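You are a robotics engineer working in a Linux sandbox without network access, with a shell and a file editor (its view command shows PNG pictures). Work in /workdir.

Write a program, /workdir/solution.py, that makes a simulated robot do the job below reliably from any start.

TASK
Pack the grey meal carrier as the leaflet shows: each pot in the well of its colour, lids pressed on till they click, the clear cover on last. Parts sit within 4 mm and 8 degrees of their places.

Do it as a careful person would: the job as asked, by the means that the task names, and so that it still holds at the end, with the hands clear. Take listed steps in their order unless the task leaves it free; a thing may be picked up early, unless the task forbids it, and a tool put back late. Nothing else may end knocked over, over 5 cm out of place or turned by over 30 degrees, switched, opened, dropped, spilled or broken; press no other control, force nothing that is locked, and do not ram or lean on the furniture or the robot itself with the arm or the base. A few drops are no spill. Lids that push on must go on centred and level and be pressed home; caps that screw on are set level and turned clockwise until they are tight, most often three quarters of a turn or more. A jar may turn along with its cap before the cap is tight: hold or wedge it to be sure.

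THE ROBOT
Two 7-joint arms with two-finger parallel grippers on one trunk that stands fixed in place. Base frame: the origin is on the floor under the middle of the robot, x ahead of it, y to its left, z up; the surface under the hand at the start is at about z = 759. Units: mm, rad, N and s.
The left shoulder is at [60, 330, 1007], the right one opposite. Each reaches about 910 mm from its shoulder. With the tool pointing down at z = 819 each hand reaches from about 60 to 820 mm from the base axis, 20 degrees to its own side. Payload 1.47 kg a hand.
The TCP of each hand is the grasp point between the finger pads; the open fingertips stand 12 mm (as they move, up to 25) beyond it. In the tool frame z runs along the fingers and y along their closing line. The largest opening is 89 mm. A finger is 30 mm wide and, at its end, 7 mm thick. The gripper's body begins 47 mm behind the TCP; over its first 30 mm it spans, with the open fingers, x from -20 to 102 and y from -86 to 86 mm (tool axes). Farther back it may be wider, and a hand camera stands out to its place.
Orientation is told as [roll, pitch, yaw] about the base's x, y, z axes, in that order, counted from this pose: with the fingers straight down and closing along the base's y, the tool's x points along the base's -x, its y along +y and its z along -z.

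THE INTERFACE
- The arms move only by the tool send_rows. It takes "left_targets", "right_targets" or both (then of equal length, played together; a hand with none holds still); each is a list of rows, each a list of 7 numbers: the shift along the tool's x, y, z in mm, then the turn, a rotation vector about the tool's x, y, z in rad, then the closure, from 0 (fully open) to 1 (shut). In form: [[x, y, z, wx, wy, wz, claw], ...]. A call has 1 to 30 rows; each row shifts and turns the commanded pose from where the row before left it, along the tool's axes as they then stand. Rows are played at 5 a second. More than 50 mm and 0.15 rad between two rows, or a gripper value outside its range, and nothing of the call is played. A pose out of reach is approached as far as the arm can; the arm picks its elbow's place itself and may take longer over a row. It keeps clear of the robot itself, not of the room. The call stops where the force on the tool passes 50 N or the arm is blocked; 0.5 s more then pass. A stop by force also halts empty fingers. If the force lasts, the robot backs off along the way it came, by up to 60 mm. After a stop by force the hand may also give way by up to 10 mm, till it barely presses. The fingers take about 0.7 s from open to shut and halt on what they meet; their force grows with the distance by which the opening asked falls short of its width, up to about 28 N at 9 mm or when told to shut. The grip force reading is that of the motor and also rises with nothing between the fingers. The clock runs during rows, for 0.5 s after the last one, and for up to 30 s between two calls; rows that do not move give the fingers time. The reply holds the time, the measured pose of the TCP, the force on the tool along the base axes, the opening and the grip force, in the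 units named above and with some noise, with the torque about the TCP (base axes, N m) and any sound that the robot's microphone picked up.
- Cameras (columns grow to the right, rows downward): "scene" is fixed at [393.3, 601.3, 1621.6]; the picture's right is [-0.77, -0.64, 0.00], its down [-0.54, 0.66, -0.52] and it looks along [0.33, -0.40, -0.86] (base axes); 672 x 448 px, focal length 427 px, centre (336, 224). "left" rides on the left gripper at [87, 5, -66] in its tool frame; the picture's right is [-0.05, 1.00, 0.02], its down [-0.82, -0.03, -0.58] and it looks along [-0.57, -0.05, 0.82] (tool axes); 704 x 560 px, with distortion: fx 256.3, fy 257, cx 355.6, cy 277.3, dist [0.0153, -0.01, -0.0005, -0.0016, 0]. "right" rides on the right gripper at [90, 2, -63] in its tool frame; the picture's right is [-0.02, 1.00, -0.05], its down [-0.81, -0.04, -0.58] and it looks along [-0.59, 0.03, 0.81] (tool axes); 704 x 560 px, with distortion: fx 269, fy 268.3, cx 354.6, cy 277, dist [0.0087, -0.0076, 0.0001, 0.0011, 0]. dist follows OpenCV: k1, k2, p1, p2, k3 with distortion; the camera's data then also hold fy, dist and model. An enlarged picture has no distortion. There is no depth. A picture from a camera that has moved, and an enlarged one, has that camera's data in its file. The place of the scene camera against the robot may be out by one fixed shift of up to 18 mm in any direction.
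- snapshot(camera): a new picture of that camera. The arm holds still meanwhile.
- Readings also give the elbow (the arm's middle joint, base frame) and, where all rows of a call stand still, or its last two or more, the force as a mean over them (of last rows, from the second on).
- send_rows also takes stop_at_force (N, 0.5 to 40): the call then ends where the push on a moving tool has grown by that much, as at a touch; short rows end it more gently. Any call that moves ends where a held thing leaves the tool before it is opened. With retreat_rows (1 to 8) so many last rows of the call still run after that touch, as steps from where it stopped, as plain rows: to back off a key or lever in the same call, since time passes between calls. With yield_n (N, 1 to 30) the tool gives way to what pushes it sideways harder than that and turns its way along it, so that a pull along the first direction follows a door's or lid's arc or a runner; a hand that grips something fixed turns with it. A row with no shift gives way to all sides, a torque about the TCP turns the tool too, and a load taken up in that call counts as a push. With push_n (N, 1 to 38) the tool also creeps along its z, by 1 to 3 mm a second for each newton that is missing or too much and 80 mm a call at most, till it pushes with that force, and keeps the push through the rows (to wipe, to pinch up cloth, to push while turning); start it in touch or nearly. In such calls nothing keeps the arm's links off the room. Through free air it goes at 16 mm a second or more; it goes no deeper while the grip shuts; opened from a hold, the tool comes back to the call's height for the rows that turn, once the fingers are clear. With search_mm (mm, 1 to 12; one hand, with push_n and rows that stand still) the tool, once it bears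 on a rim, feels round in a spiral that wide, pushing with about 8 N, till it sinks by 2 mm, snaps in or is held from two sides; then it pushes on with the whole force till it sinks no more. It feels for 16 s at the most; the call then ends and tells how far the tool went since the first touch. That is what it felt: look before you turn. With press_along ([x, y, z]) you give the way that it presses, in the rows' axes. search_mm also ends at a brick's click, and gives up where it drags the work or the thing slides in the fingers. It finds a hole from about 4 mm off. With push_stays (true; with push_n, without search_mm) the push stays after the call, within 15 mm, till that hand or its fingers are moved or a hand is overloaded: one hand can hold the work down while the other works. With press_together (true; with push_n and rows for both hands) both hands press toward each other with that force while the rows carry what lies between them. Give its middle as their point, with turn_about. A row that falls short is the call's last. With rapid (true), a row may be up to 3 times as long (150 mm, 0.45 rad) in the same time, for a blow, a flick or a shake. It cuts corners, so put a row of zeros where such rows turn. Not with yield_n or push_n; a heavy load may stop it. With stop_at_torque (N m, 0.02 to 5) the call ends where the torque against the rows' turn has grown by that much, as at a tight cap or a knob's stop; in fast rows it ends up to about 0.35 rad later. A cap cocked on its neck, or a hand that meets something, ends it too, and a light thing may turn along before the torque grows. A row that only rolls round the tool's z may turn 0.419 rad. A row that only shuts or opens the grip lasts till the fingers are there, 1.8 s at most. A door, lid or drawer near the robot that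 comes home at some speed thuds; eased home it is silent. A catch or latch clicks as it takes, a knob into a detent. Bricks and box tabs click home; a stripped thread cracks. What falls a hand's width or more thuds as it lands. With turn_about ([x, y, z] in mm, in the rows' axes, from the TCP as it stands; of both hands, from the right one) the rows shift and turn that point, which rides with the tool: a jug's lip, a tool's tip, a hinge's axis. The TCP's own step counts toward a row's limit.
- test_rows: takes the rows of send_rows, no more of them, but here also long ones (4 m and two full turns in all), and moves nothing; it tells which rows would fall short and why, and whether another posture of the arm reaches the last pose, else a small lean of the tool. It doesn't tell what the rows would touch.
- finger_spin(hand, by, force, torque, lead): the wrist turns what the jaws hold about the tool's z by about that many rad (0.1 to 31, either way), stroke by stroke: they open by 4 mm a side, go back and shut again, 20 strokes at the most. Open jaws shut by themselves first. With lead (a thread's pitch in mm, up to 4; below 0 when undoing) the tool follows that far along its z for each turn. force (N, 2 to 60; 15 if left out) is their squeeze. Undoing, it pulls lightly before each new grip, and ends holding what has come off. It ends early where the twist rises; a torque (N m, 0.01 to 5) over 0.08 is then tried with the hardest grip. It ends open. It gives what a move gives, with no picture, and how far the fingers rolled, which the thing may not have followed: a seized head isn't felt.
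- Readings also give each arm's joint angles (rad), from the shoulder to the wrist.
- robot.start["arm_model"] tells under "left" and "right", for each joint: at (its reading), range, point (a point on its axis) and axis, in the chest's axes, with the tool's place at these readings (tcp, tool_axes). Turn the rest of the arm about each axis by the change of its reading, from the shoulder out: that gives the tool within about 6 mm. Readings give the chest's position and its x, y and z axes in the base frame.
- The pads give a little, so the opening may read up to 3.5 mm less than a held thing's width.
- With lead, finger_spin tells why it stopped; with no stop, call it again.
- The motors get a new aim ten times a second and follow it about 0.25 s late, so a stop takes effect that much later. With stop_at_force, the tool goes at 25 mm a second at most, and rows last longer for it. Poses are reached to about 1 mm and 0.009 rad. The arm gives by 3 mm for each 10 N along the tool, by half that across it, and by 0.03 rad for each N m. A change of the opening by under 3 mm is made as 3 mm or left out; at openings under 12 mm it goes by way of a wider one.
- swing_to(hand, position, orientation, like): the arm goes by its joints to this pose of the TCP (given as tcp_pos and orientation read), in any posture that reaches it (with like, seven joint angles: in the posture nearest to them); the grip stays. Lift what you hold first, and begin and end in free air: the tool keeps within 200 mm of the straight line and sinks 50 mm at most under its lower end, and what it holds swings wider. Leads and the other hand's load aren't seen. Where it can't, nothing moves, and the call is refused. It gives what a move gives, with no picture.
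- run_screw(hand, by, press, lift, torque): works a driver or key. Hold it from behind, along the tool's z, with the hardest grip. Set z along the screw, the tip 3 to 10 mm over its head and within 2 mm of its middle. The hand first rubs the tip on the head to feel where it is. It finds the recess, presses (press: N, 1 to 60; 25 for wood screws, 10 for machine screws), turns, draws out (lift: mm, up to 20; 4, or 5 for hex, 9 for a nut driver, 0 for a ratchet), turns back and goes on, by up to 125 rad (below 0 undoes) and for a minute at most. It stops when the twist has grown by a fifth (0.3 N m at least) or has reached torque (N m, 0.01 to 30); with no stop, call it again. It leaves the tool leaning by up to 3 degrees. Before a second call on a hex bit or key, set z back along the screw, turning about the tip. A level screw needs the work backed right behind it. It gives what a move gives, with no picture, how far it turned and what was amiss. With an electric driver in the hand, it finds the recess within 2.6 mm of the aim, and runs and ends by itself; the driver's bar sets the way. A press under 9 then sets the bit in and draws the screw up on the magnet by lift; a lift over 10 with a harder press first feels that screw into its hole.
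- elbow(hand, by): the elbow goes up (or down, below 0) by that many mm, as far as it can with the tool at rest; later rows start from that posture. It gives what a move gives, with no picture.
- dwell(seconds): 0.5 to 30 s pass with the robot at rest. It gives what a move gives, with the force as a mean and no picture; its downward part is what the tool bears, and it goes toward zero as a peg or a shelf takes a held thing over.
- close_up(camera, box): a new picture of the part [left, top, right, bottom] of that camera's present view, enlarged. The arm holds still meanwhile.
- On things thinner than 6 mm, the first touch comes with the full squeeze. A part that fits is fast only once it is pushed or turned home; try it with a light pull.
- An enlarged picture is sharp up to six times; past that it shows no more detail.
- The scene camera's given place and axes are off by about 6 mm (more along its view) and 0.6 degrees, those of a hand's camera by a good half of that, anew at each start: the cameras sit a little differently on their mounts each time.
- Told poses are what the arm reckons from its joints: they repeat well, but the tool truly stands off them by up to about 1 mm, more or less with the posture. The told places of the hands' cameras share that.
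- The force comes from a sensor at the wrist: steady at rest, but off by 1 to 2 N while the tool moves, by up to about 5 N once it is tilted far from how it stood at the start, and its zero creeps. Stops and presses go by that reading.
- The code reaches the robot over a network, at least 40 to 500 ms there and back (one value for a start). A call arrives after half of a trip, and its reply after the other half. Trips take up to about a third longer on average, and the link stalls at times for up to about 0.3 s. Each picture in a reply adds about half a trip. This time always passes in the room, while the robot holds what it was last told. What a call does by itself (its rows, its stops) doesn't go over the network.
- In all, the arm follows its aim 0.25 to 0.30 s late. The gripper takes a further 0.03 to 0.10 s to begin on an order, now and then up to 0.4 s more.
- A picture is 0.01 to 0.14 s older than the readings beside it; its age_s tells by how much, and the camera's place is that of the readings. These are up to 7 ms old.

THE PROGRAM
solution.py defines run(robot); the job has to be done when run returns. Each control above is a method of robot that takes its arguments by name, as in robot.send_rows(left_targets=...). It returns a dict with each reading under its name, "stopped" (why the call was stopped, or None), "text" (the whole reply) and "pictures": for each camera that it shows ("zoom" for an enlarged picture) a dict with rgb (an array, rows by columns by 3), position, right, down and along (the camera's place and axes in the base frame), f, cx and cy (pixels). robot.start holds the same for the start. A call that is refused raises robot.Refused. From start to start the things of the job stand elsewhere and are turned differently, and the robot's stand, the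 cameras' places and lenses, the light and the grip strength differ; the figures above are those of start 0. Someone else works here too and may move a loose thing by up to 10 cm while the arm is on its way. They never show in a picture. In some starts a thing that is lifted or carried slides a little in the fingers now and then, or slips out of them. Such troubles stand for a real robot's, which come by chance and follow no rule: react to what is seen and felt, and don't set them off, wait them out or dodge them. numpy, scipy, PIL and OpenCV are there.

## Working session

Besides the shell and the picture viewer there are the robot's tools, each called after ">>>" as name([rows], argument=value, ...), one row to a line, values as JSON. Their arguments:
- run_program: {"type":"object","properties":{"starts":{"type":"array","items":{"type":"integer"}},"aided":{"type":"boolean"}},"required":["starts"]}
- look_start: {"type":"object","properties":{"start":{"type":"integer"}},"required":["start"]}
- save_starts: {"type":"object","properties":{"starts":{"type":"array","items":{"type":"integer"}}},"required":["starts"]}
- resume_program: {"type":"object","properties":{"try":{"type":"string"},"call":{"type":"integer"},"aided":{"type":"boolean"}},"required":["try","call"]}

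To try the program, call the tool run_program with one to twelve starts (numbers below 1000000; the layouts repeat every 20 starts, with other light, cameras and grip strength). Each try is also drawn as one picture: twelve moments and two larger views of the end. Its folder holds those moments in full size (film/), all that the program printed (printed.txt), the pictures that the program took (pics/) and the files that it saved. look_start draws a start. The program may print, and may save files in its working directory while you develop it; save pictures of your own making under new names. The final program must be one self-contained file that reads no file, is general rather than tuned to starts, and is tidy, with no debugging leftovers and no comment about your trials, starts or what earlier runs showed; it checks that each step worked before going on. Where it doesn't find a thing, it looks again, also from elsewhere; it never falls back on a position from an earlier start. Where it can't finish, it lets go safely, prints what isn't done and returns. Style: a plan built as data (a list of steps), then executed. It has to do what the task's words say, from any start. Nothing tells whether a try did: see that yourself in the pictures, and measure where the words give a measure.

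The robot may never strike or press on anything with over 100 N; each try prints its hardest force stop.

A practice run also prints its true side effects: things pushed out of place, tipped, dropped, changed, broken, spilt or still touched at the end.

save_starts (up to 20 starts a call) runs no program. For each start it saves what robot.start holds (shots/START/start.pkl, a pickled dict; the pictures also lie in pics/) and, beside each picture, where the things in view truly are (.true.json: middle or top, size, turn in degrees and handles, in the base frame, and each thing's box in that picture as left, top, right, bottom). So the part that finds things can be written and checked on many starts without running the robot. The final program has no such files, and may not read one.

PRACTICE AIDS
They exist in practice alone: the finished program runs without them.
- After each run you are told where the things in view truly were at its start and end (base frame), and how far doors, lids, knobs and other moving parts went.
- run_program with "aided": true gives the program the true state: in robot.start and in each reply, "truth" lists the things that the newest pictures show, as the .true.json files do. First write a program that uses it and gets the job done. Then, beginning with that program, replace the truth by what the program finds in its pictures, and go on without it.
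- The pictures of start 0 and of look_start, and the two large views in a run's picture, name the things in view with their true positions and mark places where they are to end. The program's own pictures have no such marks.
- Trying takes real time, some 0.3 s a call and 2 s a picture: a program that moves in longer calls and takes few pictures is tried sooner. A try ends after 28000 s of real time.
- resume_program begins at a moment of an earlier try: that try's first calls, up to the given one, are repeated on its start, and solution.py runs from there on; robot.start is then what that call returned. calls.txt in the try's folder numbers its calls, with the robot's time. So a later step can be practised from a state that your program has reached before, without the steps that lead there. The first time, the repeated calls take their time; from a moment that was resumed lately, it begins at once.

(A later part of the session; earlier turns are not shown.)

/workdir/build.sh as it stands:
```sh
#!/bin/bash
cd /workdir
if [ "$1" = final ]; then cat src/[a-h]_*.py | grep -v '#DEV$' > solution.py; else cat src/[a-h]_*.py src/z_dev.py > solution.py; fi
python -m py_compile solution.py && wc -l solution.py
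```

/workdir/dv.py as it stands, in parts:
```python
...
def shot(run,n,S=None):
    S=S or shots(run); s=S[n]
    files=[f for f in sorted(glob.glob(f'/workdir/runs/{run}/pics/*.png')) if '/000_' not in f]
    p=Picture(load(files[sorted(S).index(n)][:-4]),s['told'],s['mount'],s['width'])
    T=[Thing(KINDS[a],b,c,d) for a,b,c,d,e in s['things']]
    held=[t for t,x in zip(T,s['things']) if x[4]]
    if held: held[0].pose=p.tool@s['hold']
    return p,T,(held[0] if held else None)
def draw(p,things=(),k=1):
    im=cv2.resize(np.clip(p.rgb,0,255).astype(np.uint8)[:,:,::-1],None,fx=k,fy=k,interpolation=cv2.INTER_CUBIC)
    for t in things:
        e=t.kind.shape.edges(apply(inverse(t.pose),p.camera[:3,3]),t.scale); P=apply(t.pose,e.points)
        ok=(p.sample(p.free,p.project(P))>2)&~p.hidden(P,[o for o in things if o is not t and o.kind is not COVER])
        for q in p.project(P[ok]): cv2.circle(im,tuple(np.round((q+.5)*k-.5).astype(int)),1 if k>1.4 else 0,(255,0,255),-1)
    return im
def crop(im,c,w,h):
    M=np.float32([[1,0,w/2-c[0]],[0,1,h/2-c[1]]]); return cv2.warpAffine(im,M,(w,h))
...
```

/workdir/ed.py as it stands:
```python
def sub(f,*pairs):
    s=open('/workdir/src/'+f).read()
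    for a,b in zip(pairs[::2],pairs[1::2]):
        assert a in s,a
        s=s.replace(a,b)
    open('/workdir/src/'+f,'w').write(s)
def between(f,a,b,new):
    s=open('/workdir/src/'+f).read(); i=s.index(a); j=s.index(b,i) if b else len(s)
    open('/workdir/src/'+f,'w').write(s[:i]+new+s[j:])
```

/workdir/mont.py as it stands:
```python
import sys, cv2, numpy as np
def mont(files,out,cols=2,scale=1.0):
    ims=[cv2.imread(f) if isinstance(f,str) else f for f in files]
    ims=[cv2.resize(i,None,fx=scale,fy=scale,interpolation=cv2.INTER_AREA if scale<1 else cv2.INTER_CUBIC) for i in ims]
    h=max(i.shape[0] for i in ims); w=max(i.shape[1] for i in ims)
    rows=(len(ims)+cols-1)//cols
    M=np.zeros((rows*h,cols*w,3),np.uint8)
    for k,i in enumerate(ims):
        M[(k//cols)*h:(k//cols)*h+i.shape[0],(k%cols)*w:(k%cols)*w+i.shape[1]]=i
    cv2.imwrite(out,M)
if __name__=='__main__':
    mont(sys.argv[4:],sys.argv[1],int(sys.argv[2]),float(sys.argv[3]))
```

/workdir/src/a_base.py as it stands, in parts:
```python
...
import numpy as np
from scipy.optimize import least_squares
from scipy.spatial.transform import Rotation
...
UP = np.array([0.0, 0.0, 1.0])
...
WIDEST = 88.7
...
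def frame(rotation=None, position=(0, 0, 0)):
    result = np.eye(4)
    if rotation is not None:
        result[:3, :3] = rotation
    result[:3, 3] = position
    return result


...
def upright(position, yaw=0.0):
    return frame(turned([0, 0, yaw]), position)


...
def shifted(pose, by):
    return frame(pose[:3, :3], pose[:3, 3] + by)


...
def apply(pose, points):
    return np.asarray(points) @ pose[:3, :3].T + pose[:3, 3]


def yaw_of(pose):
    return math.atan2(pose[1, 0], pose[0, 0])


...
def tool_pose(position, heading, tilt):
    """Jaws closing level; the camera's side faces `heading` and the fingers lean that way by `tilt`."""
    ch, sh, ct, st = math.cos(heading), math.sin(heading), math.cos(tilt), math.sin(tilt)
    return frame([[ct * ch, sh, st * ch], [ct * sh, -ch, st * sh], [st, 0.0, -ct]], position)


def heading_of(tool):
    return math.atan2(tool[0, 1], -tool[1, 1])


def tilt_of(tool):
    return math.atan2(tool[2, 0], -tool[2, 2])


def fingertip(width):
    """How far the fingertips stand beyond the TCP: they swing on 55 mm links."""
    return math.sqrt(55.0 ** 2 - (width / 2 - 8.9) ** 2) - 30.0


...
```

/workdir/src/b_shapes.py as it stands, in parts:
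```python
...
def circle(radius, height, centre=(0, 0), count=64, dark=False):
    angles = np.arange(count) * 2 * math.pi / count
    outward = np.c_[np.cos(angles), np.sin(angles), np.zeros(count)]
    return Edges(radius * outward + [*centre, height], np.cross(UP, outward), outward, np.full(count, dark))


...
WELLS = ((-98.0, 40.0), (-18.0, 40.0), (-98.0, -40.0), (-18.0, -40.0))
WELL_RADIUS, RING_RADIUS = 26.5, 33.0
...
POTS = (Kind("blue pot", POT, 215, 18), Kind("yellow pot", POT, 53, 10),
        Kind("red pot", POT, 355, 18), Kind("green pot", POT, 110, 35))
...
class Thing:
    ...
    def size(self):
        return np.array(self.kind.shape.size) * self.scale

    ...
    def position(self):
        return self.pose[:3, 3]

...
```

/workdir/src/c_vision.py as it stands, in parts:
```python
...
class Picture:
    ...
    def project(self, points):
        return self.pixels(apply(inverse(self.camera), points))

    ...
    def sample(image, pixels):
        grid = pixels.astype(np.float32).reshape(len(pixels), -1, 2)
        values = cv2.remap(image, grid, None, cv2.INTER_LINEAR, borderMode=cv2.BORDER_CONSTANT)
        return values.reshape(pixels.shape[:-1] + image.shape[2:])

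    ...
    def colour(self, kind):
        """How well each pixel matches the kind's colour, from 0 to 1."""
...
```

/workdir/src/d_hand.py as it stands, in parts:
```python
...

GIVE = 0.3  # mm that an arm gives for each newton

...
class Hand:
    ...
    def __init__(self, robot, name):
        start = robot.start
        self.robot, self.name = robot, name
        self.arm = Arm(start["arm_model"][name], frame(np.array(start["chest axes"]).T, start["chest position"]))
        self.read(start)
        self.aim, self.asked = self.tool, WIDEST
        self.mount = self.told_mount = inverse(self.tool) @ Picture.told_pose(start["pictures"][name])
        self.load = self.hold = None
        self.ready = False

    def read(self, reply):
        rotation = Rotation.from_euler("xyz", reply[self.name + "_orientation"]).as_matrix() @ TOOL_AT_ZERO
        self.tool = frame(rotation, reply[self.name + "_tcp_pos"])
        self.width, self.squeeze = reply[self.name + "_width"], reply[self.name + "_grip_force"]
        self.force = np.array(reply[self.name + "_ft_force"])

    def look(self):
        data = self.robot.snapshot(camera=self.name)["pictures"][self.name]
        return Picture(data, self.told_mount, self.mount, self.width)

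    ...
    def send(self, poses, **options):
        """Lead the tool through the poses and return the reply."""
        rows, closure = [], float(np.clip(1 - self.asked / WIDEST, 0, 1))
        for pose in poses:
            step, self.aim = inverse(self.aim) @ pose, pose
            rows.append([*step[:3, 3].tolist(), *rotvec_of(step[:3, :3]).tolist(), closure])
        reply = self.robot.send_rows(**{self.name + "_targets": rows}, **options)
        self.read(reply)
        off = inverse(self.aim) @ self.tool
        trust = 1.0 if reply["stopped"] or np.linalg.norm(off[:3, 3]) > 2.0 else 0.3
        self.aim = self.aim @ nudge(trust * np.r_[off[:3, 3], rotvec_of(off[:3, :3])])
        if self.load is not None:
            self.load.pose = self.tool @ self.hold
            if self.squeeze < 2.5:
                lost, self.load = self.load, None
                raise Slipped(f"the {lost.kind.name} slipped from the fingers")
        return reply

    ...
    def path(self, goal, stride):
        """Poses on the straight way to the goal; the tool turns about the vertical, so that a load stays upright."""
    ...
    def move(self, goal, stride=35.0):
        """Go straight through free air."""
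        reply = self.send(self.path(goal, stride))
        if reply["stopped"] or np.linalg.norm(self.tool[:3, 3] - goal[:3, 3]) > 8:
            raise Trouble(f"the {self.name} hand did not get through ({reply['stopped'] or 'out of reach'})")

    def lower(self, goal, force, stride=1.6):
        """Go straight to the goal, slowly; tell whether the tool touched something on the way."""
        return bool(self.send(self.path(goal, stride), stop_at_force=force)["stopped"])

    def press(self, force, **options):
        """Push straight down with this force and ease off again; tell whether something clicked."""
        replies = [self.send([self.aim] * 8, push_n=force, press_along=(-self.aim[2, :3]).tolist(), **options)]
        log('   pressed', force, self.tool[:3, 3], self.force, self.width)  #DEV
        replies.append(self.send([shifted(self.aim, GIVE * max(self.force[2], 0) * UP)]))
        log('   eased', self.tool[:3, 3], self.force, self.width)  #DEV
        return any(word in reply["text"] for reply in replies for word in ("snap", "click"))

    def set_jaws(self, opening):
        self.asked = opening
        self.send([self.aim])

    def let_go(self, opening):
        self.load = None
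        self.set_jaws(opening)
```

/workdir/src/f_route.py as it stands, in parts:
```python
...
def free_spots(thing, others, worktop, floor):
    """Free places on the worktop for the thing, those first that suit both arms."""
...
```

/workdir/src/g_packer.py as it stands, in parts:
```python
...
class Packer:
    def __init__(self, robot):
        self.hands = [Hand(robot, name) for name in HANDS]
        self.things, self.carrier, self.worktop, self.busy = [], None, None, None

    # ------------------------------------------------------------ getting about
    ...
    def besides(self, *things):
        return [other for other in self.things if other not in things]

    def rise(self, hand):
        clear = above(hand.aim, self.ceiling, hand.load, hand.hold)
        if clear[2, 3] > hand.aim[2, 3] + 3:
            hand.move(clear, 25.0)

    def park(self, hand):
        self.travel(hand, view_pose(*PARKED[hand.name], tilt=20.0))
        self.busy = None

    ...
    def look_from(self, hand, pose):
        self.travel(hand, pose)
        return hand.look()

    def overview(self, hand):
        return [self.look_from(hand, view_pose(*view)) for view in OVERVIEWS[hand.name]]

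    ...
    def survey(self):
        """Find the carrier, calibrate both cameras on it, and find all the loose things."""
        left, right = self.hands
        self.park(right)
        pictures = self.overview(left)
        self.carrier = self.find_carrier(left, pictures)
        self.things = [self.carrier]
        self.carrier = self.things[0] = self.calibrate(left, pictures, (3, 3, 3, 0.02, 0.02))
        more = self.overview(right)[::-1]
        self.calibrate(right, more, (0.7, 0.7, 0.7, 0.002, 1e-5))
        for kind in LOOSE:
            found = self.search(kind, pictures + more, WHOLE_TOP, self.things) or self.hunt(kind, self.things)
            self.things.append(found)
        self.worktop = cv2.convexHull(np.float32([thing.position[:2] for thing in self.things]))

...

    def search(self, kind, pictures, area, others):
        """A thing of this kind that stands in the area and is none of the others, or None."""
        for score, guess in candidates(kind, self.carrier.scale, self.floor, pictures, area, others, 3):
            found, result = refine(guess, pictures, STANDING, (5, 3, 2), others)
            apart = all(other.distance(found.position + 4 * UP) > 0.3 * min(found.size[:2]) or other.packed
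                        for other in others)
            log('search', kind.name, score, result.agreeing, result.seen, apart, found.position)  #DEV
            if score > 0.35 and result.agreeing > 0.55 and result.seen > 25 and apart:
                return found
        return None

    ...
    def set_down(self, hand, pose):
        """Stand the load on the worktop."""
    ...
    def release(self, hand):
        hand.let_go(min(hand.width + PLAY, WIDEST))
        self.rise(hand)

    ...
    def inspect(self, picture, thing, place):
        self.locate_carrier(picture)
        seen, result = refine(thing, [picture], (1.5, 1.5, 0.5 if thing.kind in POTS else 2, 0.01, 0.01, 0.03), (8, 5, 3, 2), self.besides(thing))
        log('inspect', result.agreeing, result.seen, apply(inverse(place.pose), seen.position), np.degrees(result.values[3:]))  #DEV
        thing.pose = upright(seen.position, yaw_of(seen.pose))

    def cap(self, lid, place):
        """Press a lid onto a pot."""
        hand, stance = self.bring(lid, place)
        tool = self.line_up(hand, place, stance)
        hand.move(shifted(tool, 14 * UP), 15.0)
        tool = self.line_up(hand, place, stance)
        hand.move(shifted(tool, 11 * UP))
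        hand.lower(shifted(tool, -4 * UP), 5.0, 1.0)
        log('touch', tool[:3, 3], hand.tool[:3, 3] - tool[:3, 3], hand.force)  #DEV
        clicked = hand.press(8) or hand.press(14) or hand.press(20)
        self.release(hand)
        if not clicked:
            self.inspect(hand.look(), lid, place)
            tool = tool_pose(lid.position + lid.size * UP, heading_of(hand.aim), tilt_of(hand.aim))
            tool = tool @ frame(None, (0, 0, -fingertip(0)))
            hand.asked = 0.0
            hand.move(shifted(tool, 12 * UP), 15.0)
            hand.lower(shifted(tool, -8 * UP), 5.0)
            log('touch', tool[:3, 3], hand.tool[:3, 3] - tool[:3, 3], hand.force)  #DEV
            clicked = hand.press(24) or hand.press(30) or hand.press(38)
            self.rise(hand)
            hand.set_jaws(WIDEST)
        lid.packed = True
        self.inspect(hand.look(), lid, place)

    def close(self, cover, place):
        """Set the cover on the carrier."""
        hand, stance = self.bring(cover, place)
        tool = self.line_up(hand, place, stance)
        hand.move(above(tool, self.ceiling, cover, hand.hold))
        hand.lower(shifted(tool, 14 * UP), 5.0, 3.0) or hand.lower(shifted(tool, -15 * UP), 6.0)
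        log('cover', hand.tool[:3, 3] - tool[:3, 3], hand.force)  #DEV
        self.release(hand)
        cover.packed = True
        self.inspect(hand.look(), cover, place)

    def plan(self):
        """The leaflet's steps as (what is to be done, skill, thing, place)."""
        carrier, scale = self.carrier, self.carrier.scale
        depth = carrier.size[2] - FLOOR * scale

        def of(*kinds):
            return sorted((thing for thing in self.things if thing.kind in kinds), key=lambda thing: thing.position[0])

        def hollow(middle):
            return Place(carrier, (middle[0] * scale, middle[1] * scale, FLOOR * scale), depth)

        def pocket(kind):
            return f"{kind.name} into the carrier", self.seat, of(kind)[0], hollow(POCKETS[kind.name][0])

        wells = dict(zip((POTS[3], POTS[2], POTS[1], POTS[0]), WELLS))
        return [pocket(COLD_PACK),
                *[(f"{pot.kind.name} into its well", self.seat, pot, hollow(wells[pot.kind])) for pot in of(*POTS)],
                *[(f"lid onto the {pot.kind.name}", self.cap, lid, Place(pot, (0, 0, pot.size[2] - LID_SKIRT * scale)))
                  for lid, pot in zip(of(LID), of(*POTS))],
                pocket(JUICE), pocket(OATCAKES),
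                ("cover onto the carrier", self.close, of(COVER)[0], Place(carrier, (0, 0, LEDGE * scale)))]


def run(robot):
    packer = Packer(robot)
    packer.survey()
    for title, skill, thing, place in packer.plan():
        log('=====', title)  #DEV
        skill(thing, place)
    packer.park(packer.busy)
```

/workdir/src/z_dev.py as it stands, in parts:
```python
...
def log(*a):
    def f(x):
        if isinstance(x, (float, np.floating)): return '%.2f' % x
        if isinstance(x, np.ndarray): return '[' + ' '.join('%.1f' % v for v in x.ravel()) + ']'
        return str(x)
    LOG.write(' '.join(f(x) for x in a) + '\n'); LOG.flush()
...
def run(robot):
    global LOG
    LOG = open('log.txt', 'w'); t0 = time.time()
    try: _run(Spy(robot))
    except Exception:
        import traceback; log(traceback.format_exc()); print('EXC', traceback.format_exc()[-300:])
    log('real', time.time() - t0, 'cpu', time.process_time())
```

```bash
cd /workdir && python - <<'E'
from ed import *
sub('d_hand.py',"GIVE = 0.3  # mm that an arm gives for each newton","GIVE, SPLAY = 0.7, 0.18  # mm for each newton that an outstretched arm gives upward and outward",
"        self.ready = False\n","        self.ready = self.clicked = False\n",
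"        self.read(reply)\n        off =","        self.read(reply)\n        self.clicked |= any(word in reply[\"text\"] for word in (\"snap\", \"click\"))\n        off =")
between('d_hand.py','    def press(','    def set_jaws','''    def press(self, force, **options):
        """Push straight down with this force, and ease off again."""
        bearing, unloaded = self.arm.bearing(self.aim[:3, 3]), self.force[2]
        splay = SPLAY * force * np.array([math.cos(bearing), math.sin(bearing), 0])
        self.send([shifted(self.aim, -splay * min(row / 3, 1)) for row in range(1, 11)], push_n=force,
                  press_along=(-self.aim[2, :3]).tolist(), **options)
        log('   pressed', force, self.tool[:3, 3], self.force, self.width, self.clicked)  #DEV
        for share in (1, 0, 0):
            if self.force[2] > unloaded + 2 or share:
                eased = shifted(self.aim, share * splay + GIVE * max(self.force[2] - unloaded, 0) * UP)
                self.send(self.path(eased, 6.0))
                log('   eased', self.tool[:3, 3], self.force, self.width)  #DEV
        self.aim = self.tool

''')
between('g_packer.py','        hand.lower(shifted(tool, -4 * UP), 5.0, 1.0)','    def close(','''        hand.clicked = False
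        hand.lower(shifted(tool, -4 * UP), 5.0, 1.0)
        log('touch', tool[:3, 3], hand.tool[:3, 3] - tool[:3, 3], hand.force)  #DEV
        if not hand.clicked:
            hand.press(20)
        self.release(hand)
        lid.packed = True
        self.inspect(hand.look(), lid, place)
        if not hand.clicked:
            tool = tool_pose(lid.position + lid.size * UP, heading_of(hand.aim), tilt_of(hand.aim))
            tool = tool @ frame(None, (0, 0, -fingertip(0)))
            hand.asked = 0.0
            hand.move(shifted(tool, 12 * UP), 15.0)
            hand.lower(shifted(tool, -8 * UP), 5.0)
            log('touch', tool[:3, 3], hand.tool[:3, 3] - tool[:3, 3], hand.force)  #DEV
            for force in (28, 38):
                if not hand.clicked:
                    hand.press(force)
            self.rise(hand)
            hand.set_jaws(WIDEST)
            self.inspect(hand.look(), lid, place)
        log('CLICK', hand.clicked)  #DEV

''')
sub('g_packer.py',"        self.things, self.carrier, self.worktop, self.busy = [], None, None, None\n","        self.things, self.wells = [], {}\n        self.carrier = self.worktop = self.busy = None\n",
"        more = self.overview(right)[::-1]\n","        self.wells = self.read_wells(pictures)\n        more = self.overview(right)[::-1]\n",
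"""        wells = dict(zip((POTS[3], POTS[2], POTS[1], POTS[0]), WELLS))
""","","hollow(wells[pot.kind])","hollow(self.wells[pot.kind])",
"    def search(self, kind","""    def read_wells(self, pictures):
        \"\"\"Which well belongs to which pot, by the colours of the rings.\"\"\"
        scale, match = self.carrier.scale, np.zeros((len(POTS), len(WELLS)))
        for column, well in enumerate(WELLS):
            ring = circle((WELL_RADIUS + RING_RADIUS) / 2 * scale, self.carrier.size[2], np.array(well) * scale)
            for picture in pictures:
                pixels = picture.project(apply(self.carrier.pose, ring.points))
                match[:, column] += [picture.sample(picture.colour(kind), pixels).mean() for kind in POTS]
        log('wells', match)  #DEV
        return {POTS[row]: WELLS[column] for row, column in zip(*linear_sum_assignment(-match))}

    def search(self, kind""")
sub('a_base.py','import least_squares','import linear_sum_assignment')
between('g_packer.py','def run(robot)',None,'''    def recover(self, thing, trouble):
        """Get the hand free and empty, ready for another try."""
        hand = self.busy
        self.rise(hand)
        if hand.load is not None:
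            spot = free_spots(thing, self.besides(thing), self.worktop, self.floor)[0]
            self.set_down(hand, upright(spot, yaw_of(thing.pose)))
        elif isinstance(trouble, Slipped):
            thing.pose = upright([*thing.position[:2], self.floor], yaw_of(thing.pose))
            self.look_from(hand, shifted(hand.aim, 30 * UP))  #DEV


def run(robot):
    packer = Packer(robot)
    packer.survey()
    for title, skill, thing, place in packer.plan():
        log('=====', title)  #DEV
        for attempt in range(5):
            try:
                skill(thing, place)
                break
            except Trouble as trouble:
                log('TROUBLE', trouble)  #DEV
                packer.recover(thing, trouble)
        else:
            print("not done:", title)
            break
    packer.park(packer.busy)
''')
sub('g_packer.py',"LEDGE * scale)))]\n\n\n","LEDGE * scale)))]\n\n")
sub('z_dev.py',"print('EXC', traceback.format_exc()[-300:])","print('EXC', traceback.format_exc().strip().split('\\n')[-1])")
E
./build.sh
```

```text
1388 solution.py
```

>>> run_program(starts=[0,1,2,4,5,6,7,8], aided=true)

```text
start 0: the program ran to its end; ended at 339 s after 199 calls; force stops 0; side effects: none; picture: runs/011_start0/film.png
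truly, at the start (base frame, mm): meal carrier middle [675.0, 195.0, 778.0], turned -95.0 degrees; portion pot middle [520.0, 53.0, 787.0], turned -73.0 degrees; portion pot middle [852.0, -131.0, 787.0], turned -115.0 degrees; portion pot middle [855.0, -14.0, 787.0], turned -73.0 degrees; portion pot middle [714.0, -42.0, 787.0], turned -102.0 degrees; cold pack middle [546.0, 278.0, 790.0], turned -5.0 degrees; apple juice brick middle [537.0, 156.0, 792.0], turned 19.0 degrees; oatcake packet middle [711.0, -140.0, 785.0], turned -134.0 degrees; carrier cover middle [654.0, 478.0, 796.0], turned -10.0 degrees; portion lid middle [551.0, -64.0, 764.0], turned -103.0 degrees; portion lid middle [519.0, -152.0, 764.0], turned -74.0 degrees; portion lid middle [662.0, 6.0, 764.0], turned -93.0 degrees; portion lid middle [621.0, -141.0, 764.0], turned -97.0 degrees
truly, at the end (base frame, mm): meal carrier middle [675.0, 195.0, 778.0], turned -95.0 degrees; portion pot middle [724.0, 288.0, 798.0], turned -50.0 degrees; portion pot middle [715.0, 210.0, 798.0], turned -105.0 degrees; portion pot middle [644.0, 295.0, 798.0], turned 27.0 degrees; portion pot middle [638.0, 218.0, 798.0], turned -136.0 degrees; cold pack middle [671.0, 149.0, 801.0], turned 85.0 degrees; apple juice brick middle [537.0, 156.0, 792.0], turned 19.0 degrees; oatcake packet middle [711.0, -140.0, 785.0], turned -134.0 degrees; carrier cover middle [654.0, 478.0, 796.0], turned -10.0 degrees; portion lid middle [638.0, 218.0, 825.0], turned -62.0 degrees; portion lid middle [724.0, 288.0, 825.0], turned -36.0 degrees; portion lid middle [662.0, 6.0, 764.0], turned -93.0 degrees; portion lid middle [621.0, -141.0, 764.0], turned -97.0 degrees; leaflet middle [933.0, 354.0, 891.0], turned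 -88.0 degrees
EXC <run_path>.Trouble: the left hand did not get through (stopped in row 1 (left hand): the held thing left the tool; the commanded pose is now the measured one)

start 1: the program ran to its end; ended at 429 s after 214 calls; force stops 0; side effects: none; picture: runs/011_start1/film.png
truly, at the start (base frame, mm): meal carrier middle [713.0, 114.0, 776.0], turned -96.0 degrees; portion pot middle [526.0, 12.0, 785.0], turned -91.0 degrees; portion pot middle [534.0, 86.0, 785.0], turned -107.0 degrees; portion pot middle [694.0, -148.0, 785.0], turned -91.0 degrees; portion pot middle [692.0, -256.0, 785.0], turned -94.0 degrees; cold pack middle [585.0, 197.0, 788.0], turned 3.0 degrees; apple juice brick middle [913.0, -164.0, 790.0], turned 58.0 degrees; oatcake packet middle [863.0, -104.0, 783.0], turned -137.0 degrees; carrier cover middle [699.0, 380.0, 795.0], turned -10.0 degrees; portion lid middle [573.0, -74.0, 762.0], turned -65.0 degrees; portion lid middle [547.0, -229.0, 762.0], turned -119.0 degrees; portion lid middle [664.0, -83.0, 762.0], turned -76.0 degrees; portion lid middle [625.0, -208.0, 762.0], turned -110.0 degrees
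truly, at the end (base frame, mm): meal carrier middle [713.0, 114.0, 776.0], turned -96.0 degrees; portion pot middle [762.0, 208.0, 797.0], turned -36.0 degrees; portion pot middle [754.0, 127.0, 797.0], turned -141.0 degrees; portion pot middle [684.0, 216.0, 797.0], turned -111.0 degrees; portion pot middle [676.0, 137.0, 797.0], turned -40.0 degrees; cold pack middle [710.0, 68.0, 800.0], turned 84.0 degrees; apple juice brick middle [913.0, -164.0, 790.0], turned 58.0 degrees; oatcake packet middle [863.0, -104.0, 783.0], turned -137.0 degrees; carrier cover middle [699.0, 380.0, 795.0], turned -10.0 degrees; portion lid middle [754.0, 127.0, 823.0], turned -41.0 degrees; portion lid middle [762.0, 208.0, 823.0], turned -107.0 degrees; portion lid middle [664.0, -83.0, 762.0], turned -76.0 degrees; portion lid middle [534.0, -77.0, 762.0], turned -41.0 degrees
not done: lid onto the blue pot

start 2: the program ran to its end; ended at 410 s after 226 calls; force stops 0; side effects: none; picture: runs/011_start2/film.png
truly, at the start (base frame, mm): meal carrier middle [700.0, 137.0, 773.0], turned -82.0 degrees; portion pot middle [521.0, 18.0, 782.0], turned -93.0 degrees; portion pot middle [881.0, -143.0, 782.0], turned -116.0 degrees; portion pot middle [849.0, -213.0, 782.0], turned -81.0 degrees; portion pot middle [711.0, -85.0, 782.0], turned -60.0 degrees; cold pack middle [554.0, 227.0, 785.0], turned 12.0 degrees; apple juice brick middle [565.0, 107.0, 787.0], turned 19.0 degrees; oatcake packet middle [717.0, -231.0, 780.0], turned -109.0 degrees; carrier cover middle [719.0, 405.0, 792.0], turned -6.0 degrees; portion lid middle [534.0, -58.0, 760.0], turned -108.0 degrees; portion lid middle [514.0, -212.0, 760.0], turned -74.0 degrees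; portion lid middle [612.0, -68.0, 760.0], turned -121.0 degrees; portion lid middle [639.0, -192.0, 760.0], turned -65.0 degrees
truly, at the end (base frame, mm): meal carrier middle [701.0, 137.0, 773.0], turned -82.0 degrees; portion pot middle [726.0, 239.0, 794.0], turned -72.0 degrees; portion pot middle [738.0, 160.0, 794.0], turned -94.0 degrees; portion pot middle [649.0, 228.0, 794.0], turned -58.0 degrees; portion pot middle [660.0, 149.0, 794.0], turned -82.0 degrees; cold pack middle [708.0, 92.0, 797.0], turned 97.0 degrees; apple juice brick middle [565.0, 107.0, 787.0], turned 19.0 degrees; oatcake packet middle [717.0, -231.0, 780.0], turned -109.0 degrees; carrier cover middle [719.0, 405.0, 792.0], turned -6.0 degrees; portion lid middle [541.0, 5.0, 760.0], turned -40.0 degrees; portion lid middle [726.0, 239.0, 820.0], turned -25.0 degrees; portion lid middle [612.0, -68.0, 760.0], turned -121.0 degrees; portion lid middle [639.0, -192.0, 760.0], turned -65.0 degrees
not done: lid onto the blue pot

start 4: the program ran to its end; ended at 430 s after 220 calls; force stops 0; side effects: none; picture: runs/011_start4/film.png
truly, at the start (base frame, mm): meal carrier middle [686.0, 134.0, 777.0], turned -99.0 degrees; portion pot middle [684.0, -239.0, 786.0], turned -98.0 degrees; portion pot middle [518.0, 27.0, 786.0], turned -96.0 degrees; portion pot middle [865.0, -141.0, 786.0], turned -68.0 degrees; portion pot middle [524.0, 128.0, 786.0], turned -113.0 degrees; cold pack middle [572.0, 234.0, 789.0], turned -20.0 degrees; apple juice brick middle [716.0, -65.0, 791.0], turned -39.0 degrees; oatcake packet middle [792.0, -187.0, 784.0], turned -31.0 degrees; carrier cover middle [688.0, 428.0, 795.0], turned -12.0 degrees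; portion lid middle [537.0, -99.0, 764.0], turned -107.0 degrees; portion lid middle [523.0, -207.0, 764.0], turned -108.0 degrees; portion lid middle [604.0, -52.0, 764.0], turned -121.0 degrees; portion lid middle [624.0, -171.0, 764.0], turned -107.0 degrees
truly, at the end (base frame, mm): meal carrier middle [686.0, 134.0, 777.0], turned -99.0 degrees; portion pot middle [739.0, 223.0, 797.0], turned -107.0 degrees; portion pot middle [727.0, 144.0, 797.0], turned -134.0 degrees; portion pot middle [661.0, 233.0, 797.0], turned -46.0 degrees; portion pot middle [651.0, 157.0, 797.0], turned -137.0 degrees; cold pack middle [680.0, 89.0, 800.0], turned -98.0 degrees; apple juice brick middle [716.0, -65.0, 791.0], turned -39.0 degrees; oatcake packet middle [792.0, -187.0, 784.0], turned -31.0 degrees; carrier cover middle [688.0, 428.0, 795.0], turned -12.0 degrees; portion lid middle [526.0, 110.0, 764.0], turned 169.0 degrees; portion lid middle [727.0, 144.0, 823.0], turned -26.0 degrees; portion lid middle [604.0, -52.0, 764.0], turned -121.0 degrees; portion lid middle [624.0, -171.0, 764.0], turned -107.0 degrees
not done: lid onto the blue pot

start 5: the program ran to its end; ended at 419 s after 226 calls; force stops 0; side effects: none; picture: runs/011_start5/film.png
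truly, at the start (base frame, mm): meal carrier middle [685.0, 201.0, 785.0], turned -87.0 degrees; portion pot middle [724.0, -16.0, 794.0], turned -97.0 degrees; portion pot middle [526.0, 101.0, 794.0], turned -80.0 degrees; portion pot middle [726.0, -125.0, 794.0], turned -141.0 degrees; portion pot middle [836.0, -13.0, 794.0], turned -123.0 degrees; cold pack middle [512.0, 288.0, 797.0], turned 16.0 degrees; apple juice brick middle [543.0, 186.0, 799.0], turned 2.0 degrees; oatcake packet middle [836.0, -167.0, 792.0], turned -87.0 degrees; carrier cover middle [671.0, 464.0, 804.0], turned -1.0 degrees; portion lid middle [550.0, -10.0, 772.0], turned -104.0 degrees; portion lid middle [532.0, -114.0, 772.0], turned -72.0 degrees; portion lid middle [619.0, -36.0, 772.0], turned -57.0 degrees; portion lid middle [625.0, -129.0, 772.0], turned -78.0 degrees
truly, at the end (base frame, mm): meal carrier middle [686.0, 201.0, 785.0], turned -87.0 degrees; portion pot middle [719.0, 299.0, 806.0], turned -111.0 degrees; portion pot middle [725.0, 220.0, 806.0], turned -108.0 degrees; portion pot middle [642.0, 295.0, 806.0], turned -108.0 degrees; portion pot middle [646.0, 216.0, 806.0], turned -105.0 degrees; cold pack middle [688.0, 155.0, 809.0], turned 93.0 degrees; apple juice brick middle [543.0, 186.0, 799.0], turned 2.0 degrees; oatcake packet middle [836.0, -167.0, 792.0], turned -87.0 degrees; carrier cover middle [671.0, 464.0, 804.0], turned -1.0 degrees; portion lid middle [525.0, 36.0, 772.0], turned -166.0 degrees; portion lid middle [725.0, 220.0, 831.0], turned -72.0 degrees; portion lid middle [619.0, -36.0, 772.0], turned -57.0 degrees; portion lid middle [625.0, -129.0, 772.0], turned -78.0 degrees
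not done: lid onto the green pot

start 6: the program ran to its end; ended at 107 s after 47 calls; force stops 0; side effects: mc cold is still touched; picture: runs/011_start6/film.png
truly, at the start (base frame, mm): meal carrier middle [731.0, 140.0, 779.0], turned -83.0 degrees; portion pot middle [764.0, -182.0, 788.0], turned -87.0 degrees; portion pot middle [856.0, -23.0, 788.0], turned -62.0 degrees; portion pot middle [573.0, 24.0, 788.0], turned -95.0 degrees; portion pot middle [731.0, -113.0, 788.0], turned -114.0 degrees; cold pack middle [592.0, 241.0, 790.0], turned -19.0 degrees; apple juice brick middle [613.0, 94.0, 792.0], turned 2.0 degrees; oatcake packet middle [820.0, -263.0, 786.0], turned -100.0 degrees; carrier cover middle [725.0, 401.0, 797.0], turned -7.0 degrees; portion lid middle [582.0, -133.0, 766.0], turned -119.0 degrees; portion lid middle [554.0, -234.0, 766.0], turned -98.0 degrees; portion lid middle [627.0, -52.0, 766.0], turned -93.0 degrees; portion lid middle [642.0, -199.0, 766.0], turned -103.0 degrees
truly, at the end (base frame, mm): meal carrier middle [729.0, 140.0, 779.0], turned -83.0 degrees; portion pot middle [764.0, -182.0, 788.0], turned -87.0 degrees; portion pot middle [856.0, -23.0, 788.0], turned -62.0 degrees; portion pot middle [573.0, 24.0, 788.0], turned -95.0 degrees; portion pot middle [731.0, -113.0, 788.0], turned -114.0 degrees; cold pack middle [730.0, 14.0, 866.0], turned -84.0 degrees; apple juice brick middle [613.0, 94.0, 792.0], turned 2.0 degrees; oatcake packet middle [820.0, -263.0, 786.0], turned -100.0 degrees; carrier cover middle [725.0, 401.0, 797.0], turned -7.0 degrees; portion lid middle [582.0, -133.0, 766.0], turned -119.0 degrees; portion lid middle [554.0, -234.0, 766.0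], turned -98.0 degrees; portion lid middle [627.0, -52.0, 766.0], turned -93.0 degrees; portion lid middle [642.0, -199.0, 766.0], turned -103.0 degrees; leaflet middle [971.0, 243.0, 894.0], turned -97.0 degrees
EXC <run_path>.Trouble: the left hand did not get through (out of reach)

start 7: the program ran to its end; ended at 328 s after 190 calls; force stops 0; side effects: mc lid1 is still touched; picture: runs/011_start7/film.png
truly, at the start (base frame, mm): meal carrier middle [712.0, 171.0, 776.0], turned -109.0 degrees; portion pot middle [870.0, -174.0, 784.0], turned -109.0 degrees; portion pot middle [535.0, 144.0, 784.0], turned -109.0 degrees; portion pot middle [543.0, 7.0, 784.0], turned -78.0 degrees; portion pot middle [866.0, -81.0, 784.0], turned -139.0 degrees; cold pack middle [591.0, 237.0, 787.0], turned -11.0 degrees; apple juice brick middle [715.0, -86.0, 789.0], turned -15.0 degrees; oatcake packet middle [733.0, -237.0, 782.0], turned -41.0 degrees; carrier cover middle [708.0, 457.0, 793.0], turned -7.0 degrees; portion lid middle [560.0, -69.0, 763.0], turned -73.0 degrees; portion lid middle [550.0, -139.0, 763.0], turned -109.0 degrees; portion lid middle [652.0, -82.0, 763.0], turned -105.0 degrees; portion lid middle [639.0, -166.0, 763.0], turned -81.0 degrees
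truly, at the end (base frame, mm): meal carrier middle [632.0, -25.0, 775.0], turned -72.0 degrees; portion pot middle [639.0, 74.0, 795.0], turned 14.0 degrees; portion pot middle [663.0, 3.0, 795.0], turned -18.0 degrees; portion pot middle [556.0, 5.0, 820.0], turned -36.0 degrees; portion pot middle [592.0, -23.0, 798.0], turned 6.0 degrees; cold pack middle [645.0, -66.0, 798.0], turned -72.0 degrees; apple juice brick middle [730.0, -159.0, 789.0], turned 18.0 degrees; oatcake packet middle [733.0, -237.0, 782.0], turned -41.0 degrees; carrier cover middle [708.0, 457.0, 793.0], turned -7.0 degrees; portion lid middle [556.0, 5.0, 844.0], turned -33.0 degrees; portion lid middle [663.0, 3.0, 820.0], turned 13.0 degrees; portion lid middle [674.0, -184.0, 763.0], turned -110.0 degrees; portion lid middle [629.0, -216.0, 763.0], turned -109.0 degrees
EXC <run_path>.Trouble: something is in the way where the lid was to stand

start 8: the program ran to its end; ended at 402 s after 225 calls; force stops 0; side effects: none; picture: runs/011_start8/film.png
truly, at the start (base frame, mm): meal carrier middle [665.0, 272.0, 774.0], turned -88.0 degrees; portion pot middle [711.0, -100.0, 782.0], turned -68.0 degrees; portion pot middle [720.0, 29.0, 782.0], turned -73.0 degrees; portion pot middle [518.0, 183.0, 782.0], turned -75.0 degrees; portion pot middle [528.0, 107.0, 782.0], turned -90.0 degrees; cold pack middle [537.0, 330.0, 785.0], turned 8.0 degrees; apple juice brick middle [870.0, -41.0, 787.0], turned 98.0 degrees; oatcake packet middle [842.0, 103.0, 781.0], turned 72.0 degrees; carrier cover middle [593.0, 552.0, 792.0], turned 12.0 degrees; portion lid middle [575.0, 29.0, 761.0], turned -75.0 degrees; portion lid middle [536.0, -87.0, 761.0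], turned -83.0 degrees; portion lid middle [650.0, 25.0, 761.0], turned -83.0 degrees; portion lid middle [643.0, -53.0, 761.0], turned -92.0 degrees
truly, at the end (base frame, mm): meal carrier middle [666.0, 272.0, 774.0], turned -88.0 degrees; portion pot middle [700.0, 368.0, 794.0], turned -35.0 degrees; portion pot middle [704.0, 291.0, 794.0], turned -85.0 degrees; portion pot middle [624.0, 364.0, 794.0], turned -57.0 degrees; portion pot middle [628.0, 287.0, 794.0], turned -117.0 degrees; cold pack middle [668.0, 228.0, 797.0], turned 92.0 degrees; apple juice brick middle [870.0, -41.0, 787.0], turned 98.0 degrees; oatcake packet middle [842.0, 103.0, 781.0], turned 72.0 degrees; carrier cover middle [593.0, 552.0, 792.0], turned 12.0 degrees; portion lid middle [628.0, 287.0, 819.0], turned -87.0 degrees; portion lid middle [624.0, 364.0, 819.0], turned -33.0 degrees; portion lid middle [650.0, 25.0, 761.0], turned -83.0 degrees; portion lid middle [541.0, 34.0, 761.0], turned 90.0 degrees
not done: lid onto the green pot
```

```bash
cd /workdir && for i in 0 7; do echo "-- $i"; awk '/===== lid/{n++} n>=2' runs/011_start$i/log.txt | grep -v '^ *File\|^    ' | cut -c1-200 | head -60; done; echo '-- 6';  sed -n '/===== cold/,/Traceback/p' runs/011_start6/log.txt | cut -c1-250
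```

```text
-- 0
===== lid onto the blue pot
route lid [('left', 0, 5)] [array([637., 216.])]
#166 review lid 0.96 80 [-0.1 -0.3 -0.0]
grip 59.68 58.90 28.20 [0.2 -0.2 0.6]
#170 hold 0.95 61 [0.6 -0.7 -0.2] [-0.0 0.0 -0.0] [0.3 0.3]
   hold changed
#173 hold 0.97 62 [-0.3 -0.0 -0.4] [-0.0 0.5 -0.0] [0.4 0.6]
carrier 0.87 240 [-0.9 0.7 0.9] -0.17
#175 hold 1.00 61 [-0.1 -0.0 -0.2] [-0.0 0.2 -0.0] [0.4 0.5]
carrier 0.77 198 [-0.0 0.2 0.2] -0.05
   #177 send_rows 312.40 ['stopped in row 15 (left hand): touch']
touch [636.5 216.5 842.8] [1.1 -0.1 -0.4] [0.2 -0.2 0.8]
   pressed 20 [637.5 216.1 841.7] [-1.5 0.7 19.9] 58.90 False
   eased [637.8 216.1 842.2] [-1.0 0.2 4.0] 58.90
   eased [637.2 216.7 842.5] [-0.2 -0.1 1.0] 58.90
#183 carrier 0.82 241 [-0.0 0.6 1.0] -0.09
inspect 0.71 81 [0.7 1.7 1.4] [0.0 0.2 0.0]
   #185 send_rows 324.20 ['stopped in row 13 (left hand): touch']
touch [641.2 216.3 857.7] [0.9 -0.3 -2.4] [0.1 0.1 1.1]
   #186 send_rows 326.90 ['heard: snap']
   pressed 28 [641.6 216.0 853.6] [-5.6 1.8 29.2] 0.00 True
   eased [641.9 216.0 854.1] [-1.2 0.1 4.2] 0.00
   eased [641.4 216.0 854.8] [0.2 -0.1 0.1] 0.00
#191 carrier 0.42 208 [1.0 -0.7 0.3] 0.15
TROUBLE the carrier is not where it was
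route lid [('left', 0, 14)] [array([639., 216.])]
#193 grip 59.68 58.90 27.70 [0.3 -0.2 0.5]
#197 hold 0.66 63 [-0.5 -0.0 -0.0] [0.0 0.2 -0.0] [0.3 0.4]
   hold changed
TROUBLE the lid slipped from the fingers
   #199 send_rows 339.30 ['stopped in row 1 (left hand): the held thing left the tool; the commanded pose is now the measured one']
Traceback (most recent call last):
<run_path>.Slipped: the lid slipped from the fingers

During handling of the above exception, another exception occurred:

Traceback (most recent call last):
<run_path>.Trouble: the left hand did not get through (stopped in row 1 (left hand): the held thing left the tool; the commanded pose is now the measured one)

real 391.85 cpu 22.67
-- 7
===== lid onto the yellow pot
route lid [('left', 0, 6)] [array([707., 271.])]
#152 review lid 0.95 82 [0.2 -0.1 -0.0]
grip 56.34 55.90 27.50 [0.4 -0.8 2.4]
#156 hold 0.85 65 [-0.5 0.2 0.1] [-0.0 0.4 0.0] [0.3 0.3]
   hold changed
#159 hold 0.99 65 [-0.1 0.0 -0.1] [-0.0 0.1 -0.0] [0.4 0.5]
carrier 0.83 164 [-0.2 0.6 -0.0] -0.04
#161 hold 1.00 65 [-0.1 0.0 -0.1] [-0.0 0.2 -0.0] [0.4 0.5]
carrier 0.71 129 [-0.0 -0.2 0.1] -0.17
   #163 send_rows 294.30 ['stopped in row 16 (left hand): touch']
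touch [708.4 270.9 839.3] [-0.2 -0.4 0.8] [0.0 -0.7 1.2]
   pressed 20 [708.8 270.5 837.0] [-1.9 -0.2 17.7] 55.50 False
   eased [709.3 270.7 837.2] [-2.5 -0.8 6.5] 55.50
   eased [708.6 270.5 837.4] [-0.2 -0.7 1.3] 55.50
#169 carrier 0.66 145 [-0.3 0.5 0.2] 0.03
inspect 0.78 83 [2.5 0.7 3.0] [-0.0 0.5 0.0]
   #171 send_rows 305.80 ['stopped in row 13 (left hand): touch']
touch [710.3 270.5 851.9] [0.6 -0.0 -1.6] [-0.1 -0.8 1.3]
   #172 send_rows 308.50 ['heard: snap']
   pressed 28 [710.3 270.5 848.5] [-5.9 0.7 28.5] 0.00 True
   eased [710.6 270.5 849.0] [-2.5 0.0 6.7] 0.00
   eased [710.7 270.6 849.4] [0.2 -0.3 1.3] 0.00
#177 carrier 0.36 108 [0.5 -0.5 -0.0] -0.57
TROUBLE the carrier is not where it was
route lid [('left', 5, 17)] [array([708., 270.])]
#179 grip 56.34 55.50 27.10 [-0.2 -0.6 1.4]
#183 hold 0.66 64 [-0.5 0.3 -0.0] [0.0 0.2 -0.0] [0.3 0.4]
   hold changed
#186 hold 0.94 65 [-1.4 -0.0 -2.2] [0.0 -1.1 0.0] [0.5 0.8]
   hold changed
carrier 0.44 75 [0.4 -0.8 0.1] -0.67
TROUBLE the carrier is not where it was
#188 hold 0.93 67 [-1.8 -0.1 -1.1] [0.0 -2.6 0.0] [0.4 0.7]
   hold changed
review juice 0.26 51 [1.2 -0.1 0.0]
search juice 0.16 0.28 71 True [562.8 18.6 757.0]
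search juice 0.10 0.31 80 True [586.4 11.4 757.0]
search juice 0.06 0.37 47 True [514.3 32.4 757.0]
review lid 0.29 89 [-4.4 -2.3 0.0]
search lid 0.54 0.54 80 True [574.8 -58.6 757.0]
search lid 0.41 0.58 90 True [629.3 -217.0 756.9]
review lid 0.22 86 [1.2 1.4 -0.0]
search lid 0.54 0.52 80 True [574.9 -58.6 757.0]
search lid 0.25 0.23 80 True [681.9 -20.1 757.0]
search lid 0.24 0.28 64 True [668.5 2.1 757.0]
   #190 send_rows 327.60 ['stopped in row 3 (left hand): touch']
down 82.23 [-0.1 -0.1 0.2]
Traceback (most recent call last):
<run_path>.Trouble: the carrier is not where it was

During handling of the above exception, another exception occurred:

Traceback (most recent call last):
<run_path>.Trouble: something is in the way where the lid was to stand

real 381.66 cpu 22.03
-- 6
===== cold pack into the carrier
route cold pack [('left', 10, 12)] [array([737.,  97.])]
#21 review cold pack 0.90 138 [0.2 0.6 -0.1]
grip 20.68 20.80 22.40 [-0.1 0.1 -0.1]
#25 hold 0.81 65 [-1.1 0.1 -0.0] [0.0 0.2 0.4] [0.5 0.4]
   hold changed
#28 hold 0.59 66 [1.3 -0.1 -0.0] [-0.0 -1.9 -0.0] [0.6 1.5]
   hold changed
carrier 0.99 405 [-0.2 -0.2 0.2] 0.07
#30 hold 0.60 66 [0.1 -0.0 -0.1] [-0.0 0.1 -0.0] [0.6 1.5]
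carrier 0.94 400 [0.4 0.3 -0.3] -0.03
   #32 send_rows 79.90 ['stopped in row 17 (left hand): touch']
seat [1.1 0.2 10.0] [-0.4 0.3 0.2]
#34 hold 0.59 66 [0.1 -0.0 -0.0] [-0.0 0.1 -0.0] [0.6 1.5]
carrier 0.92 401 [-0.1 -0.7 0.3] -0.03
   #36 send_rows 87.40 ['stopped in row 17 (left hand): touch']
seat [0.5 -0.5 9.8] [-0.6 0.7 0.4]
#38 hold 0.58 66 [0.0 -0.0 -0.1] [-0.0 -0.1 -0.0] [0.6 1.5]
carrier 0.92 401 [-0.2 -0.3 -0.3] -0.18
   #40 send_rows 94.80 ['stopped in row 17 (left hand): touch']
seat [0.7 0.5 10.1] [0.1 0.0 -0.2]
#42 hold 0.63 66 [0.1 -0.0 -0.2] [-0.0 0.1 0.0] [0.6 1.4]
carrier 0.92 401 [0.0 -0.4 0.2] -0.06
   #44 send_rows 102.10 ['stopped in row 17 (left hand): touch']
seat [1.3 -0.0 10.1] [-0.4 0.2 0.4]
TROUBLE the cold pack did not go in
   #47 send_rows 106.60 ['left hand out of reach, approached as far as the arm can: row 3 (row 3: the arm is stretched; short by 21.0 mm and 0.0 rad)']
Traceback (most recent call last):
```

```bash
cd /workdir && export OMP_NUM_THREADS=1; cat > v.py <<'E'
from dv import *
k=float(sys.argv[1]); w,h=map(int,sys.argv[2].split('x')); cy=int(sys.argv[3]); ims=[]
for a in sys.argv[4:]:
    run,n=a.split(':'); r,s=run.split('_'); p,T,held=shot(f'{int(r):03d}_start{s}',int(n)); ims.append(crop(draw(p,T,k),np.array([352,cy])*k,w,h))
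mont(ims,'tmp/a.png',min(len(ims),max(1,1600//w)),1)
E
python v.py 1.5 800x600 260 11_0:191 11_7:177 11_6:25 11_6:30
```

```text
(no output)
```

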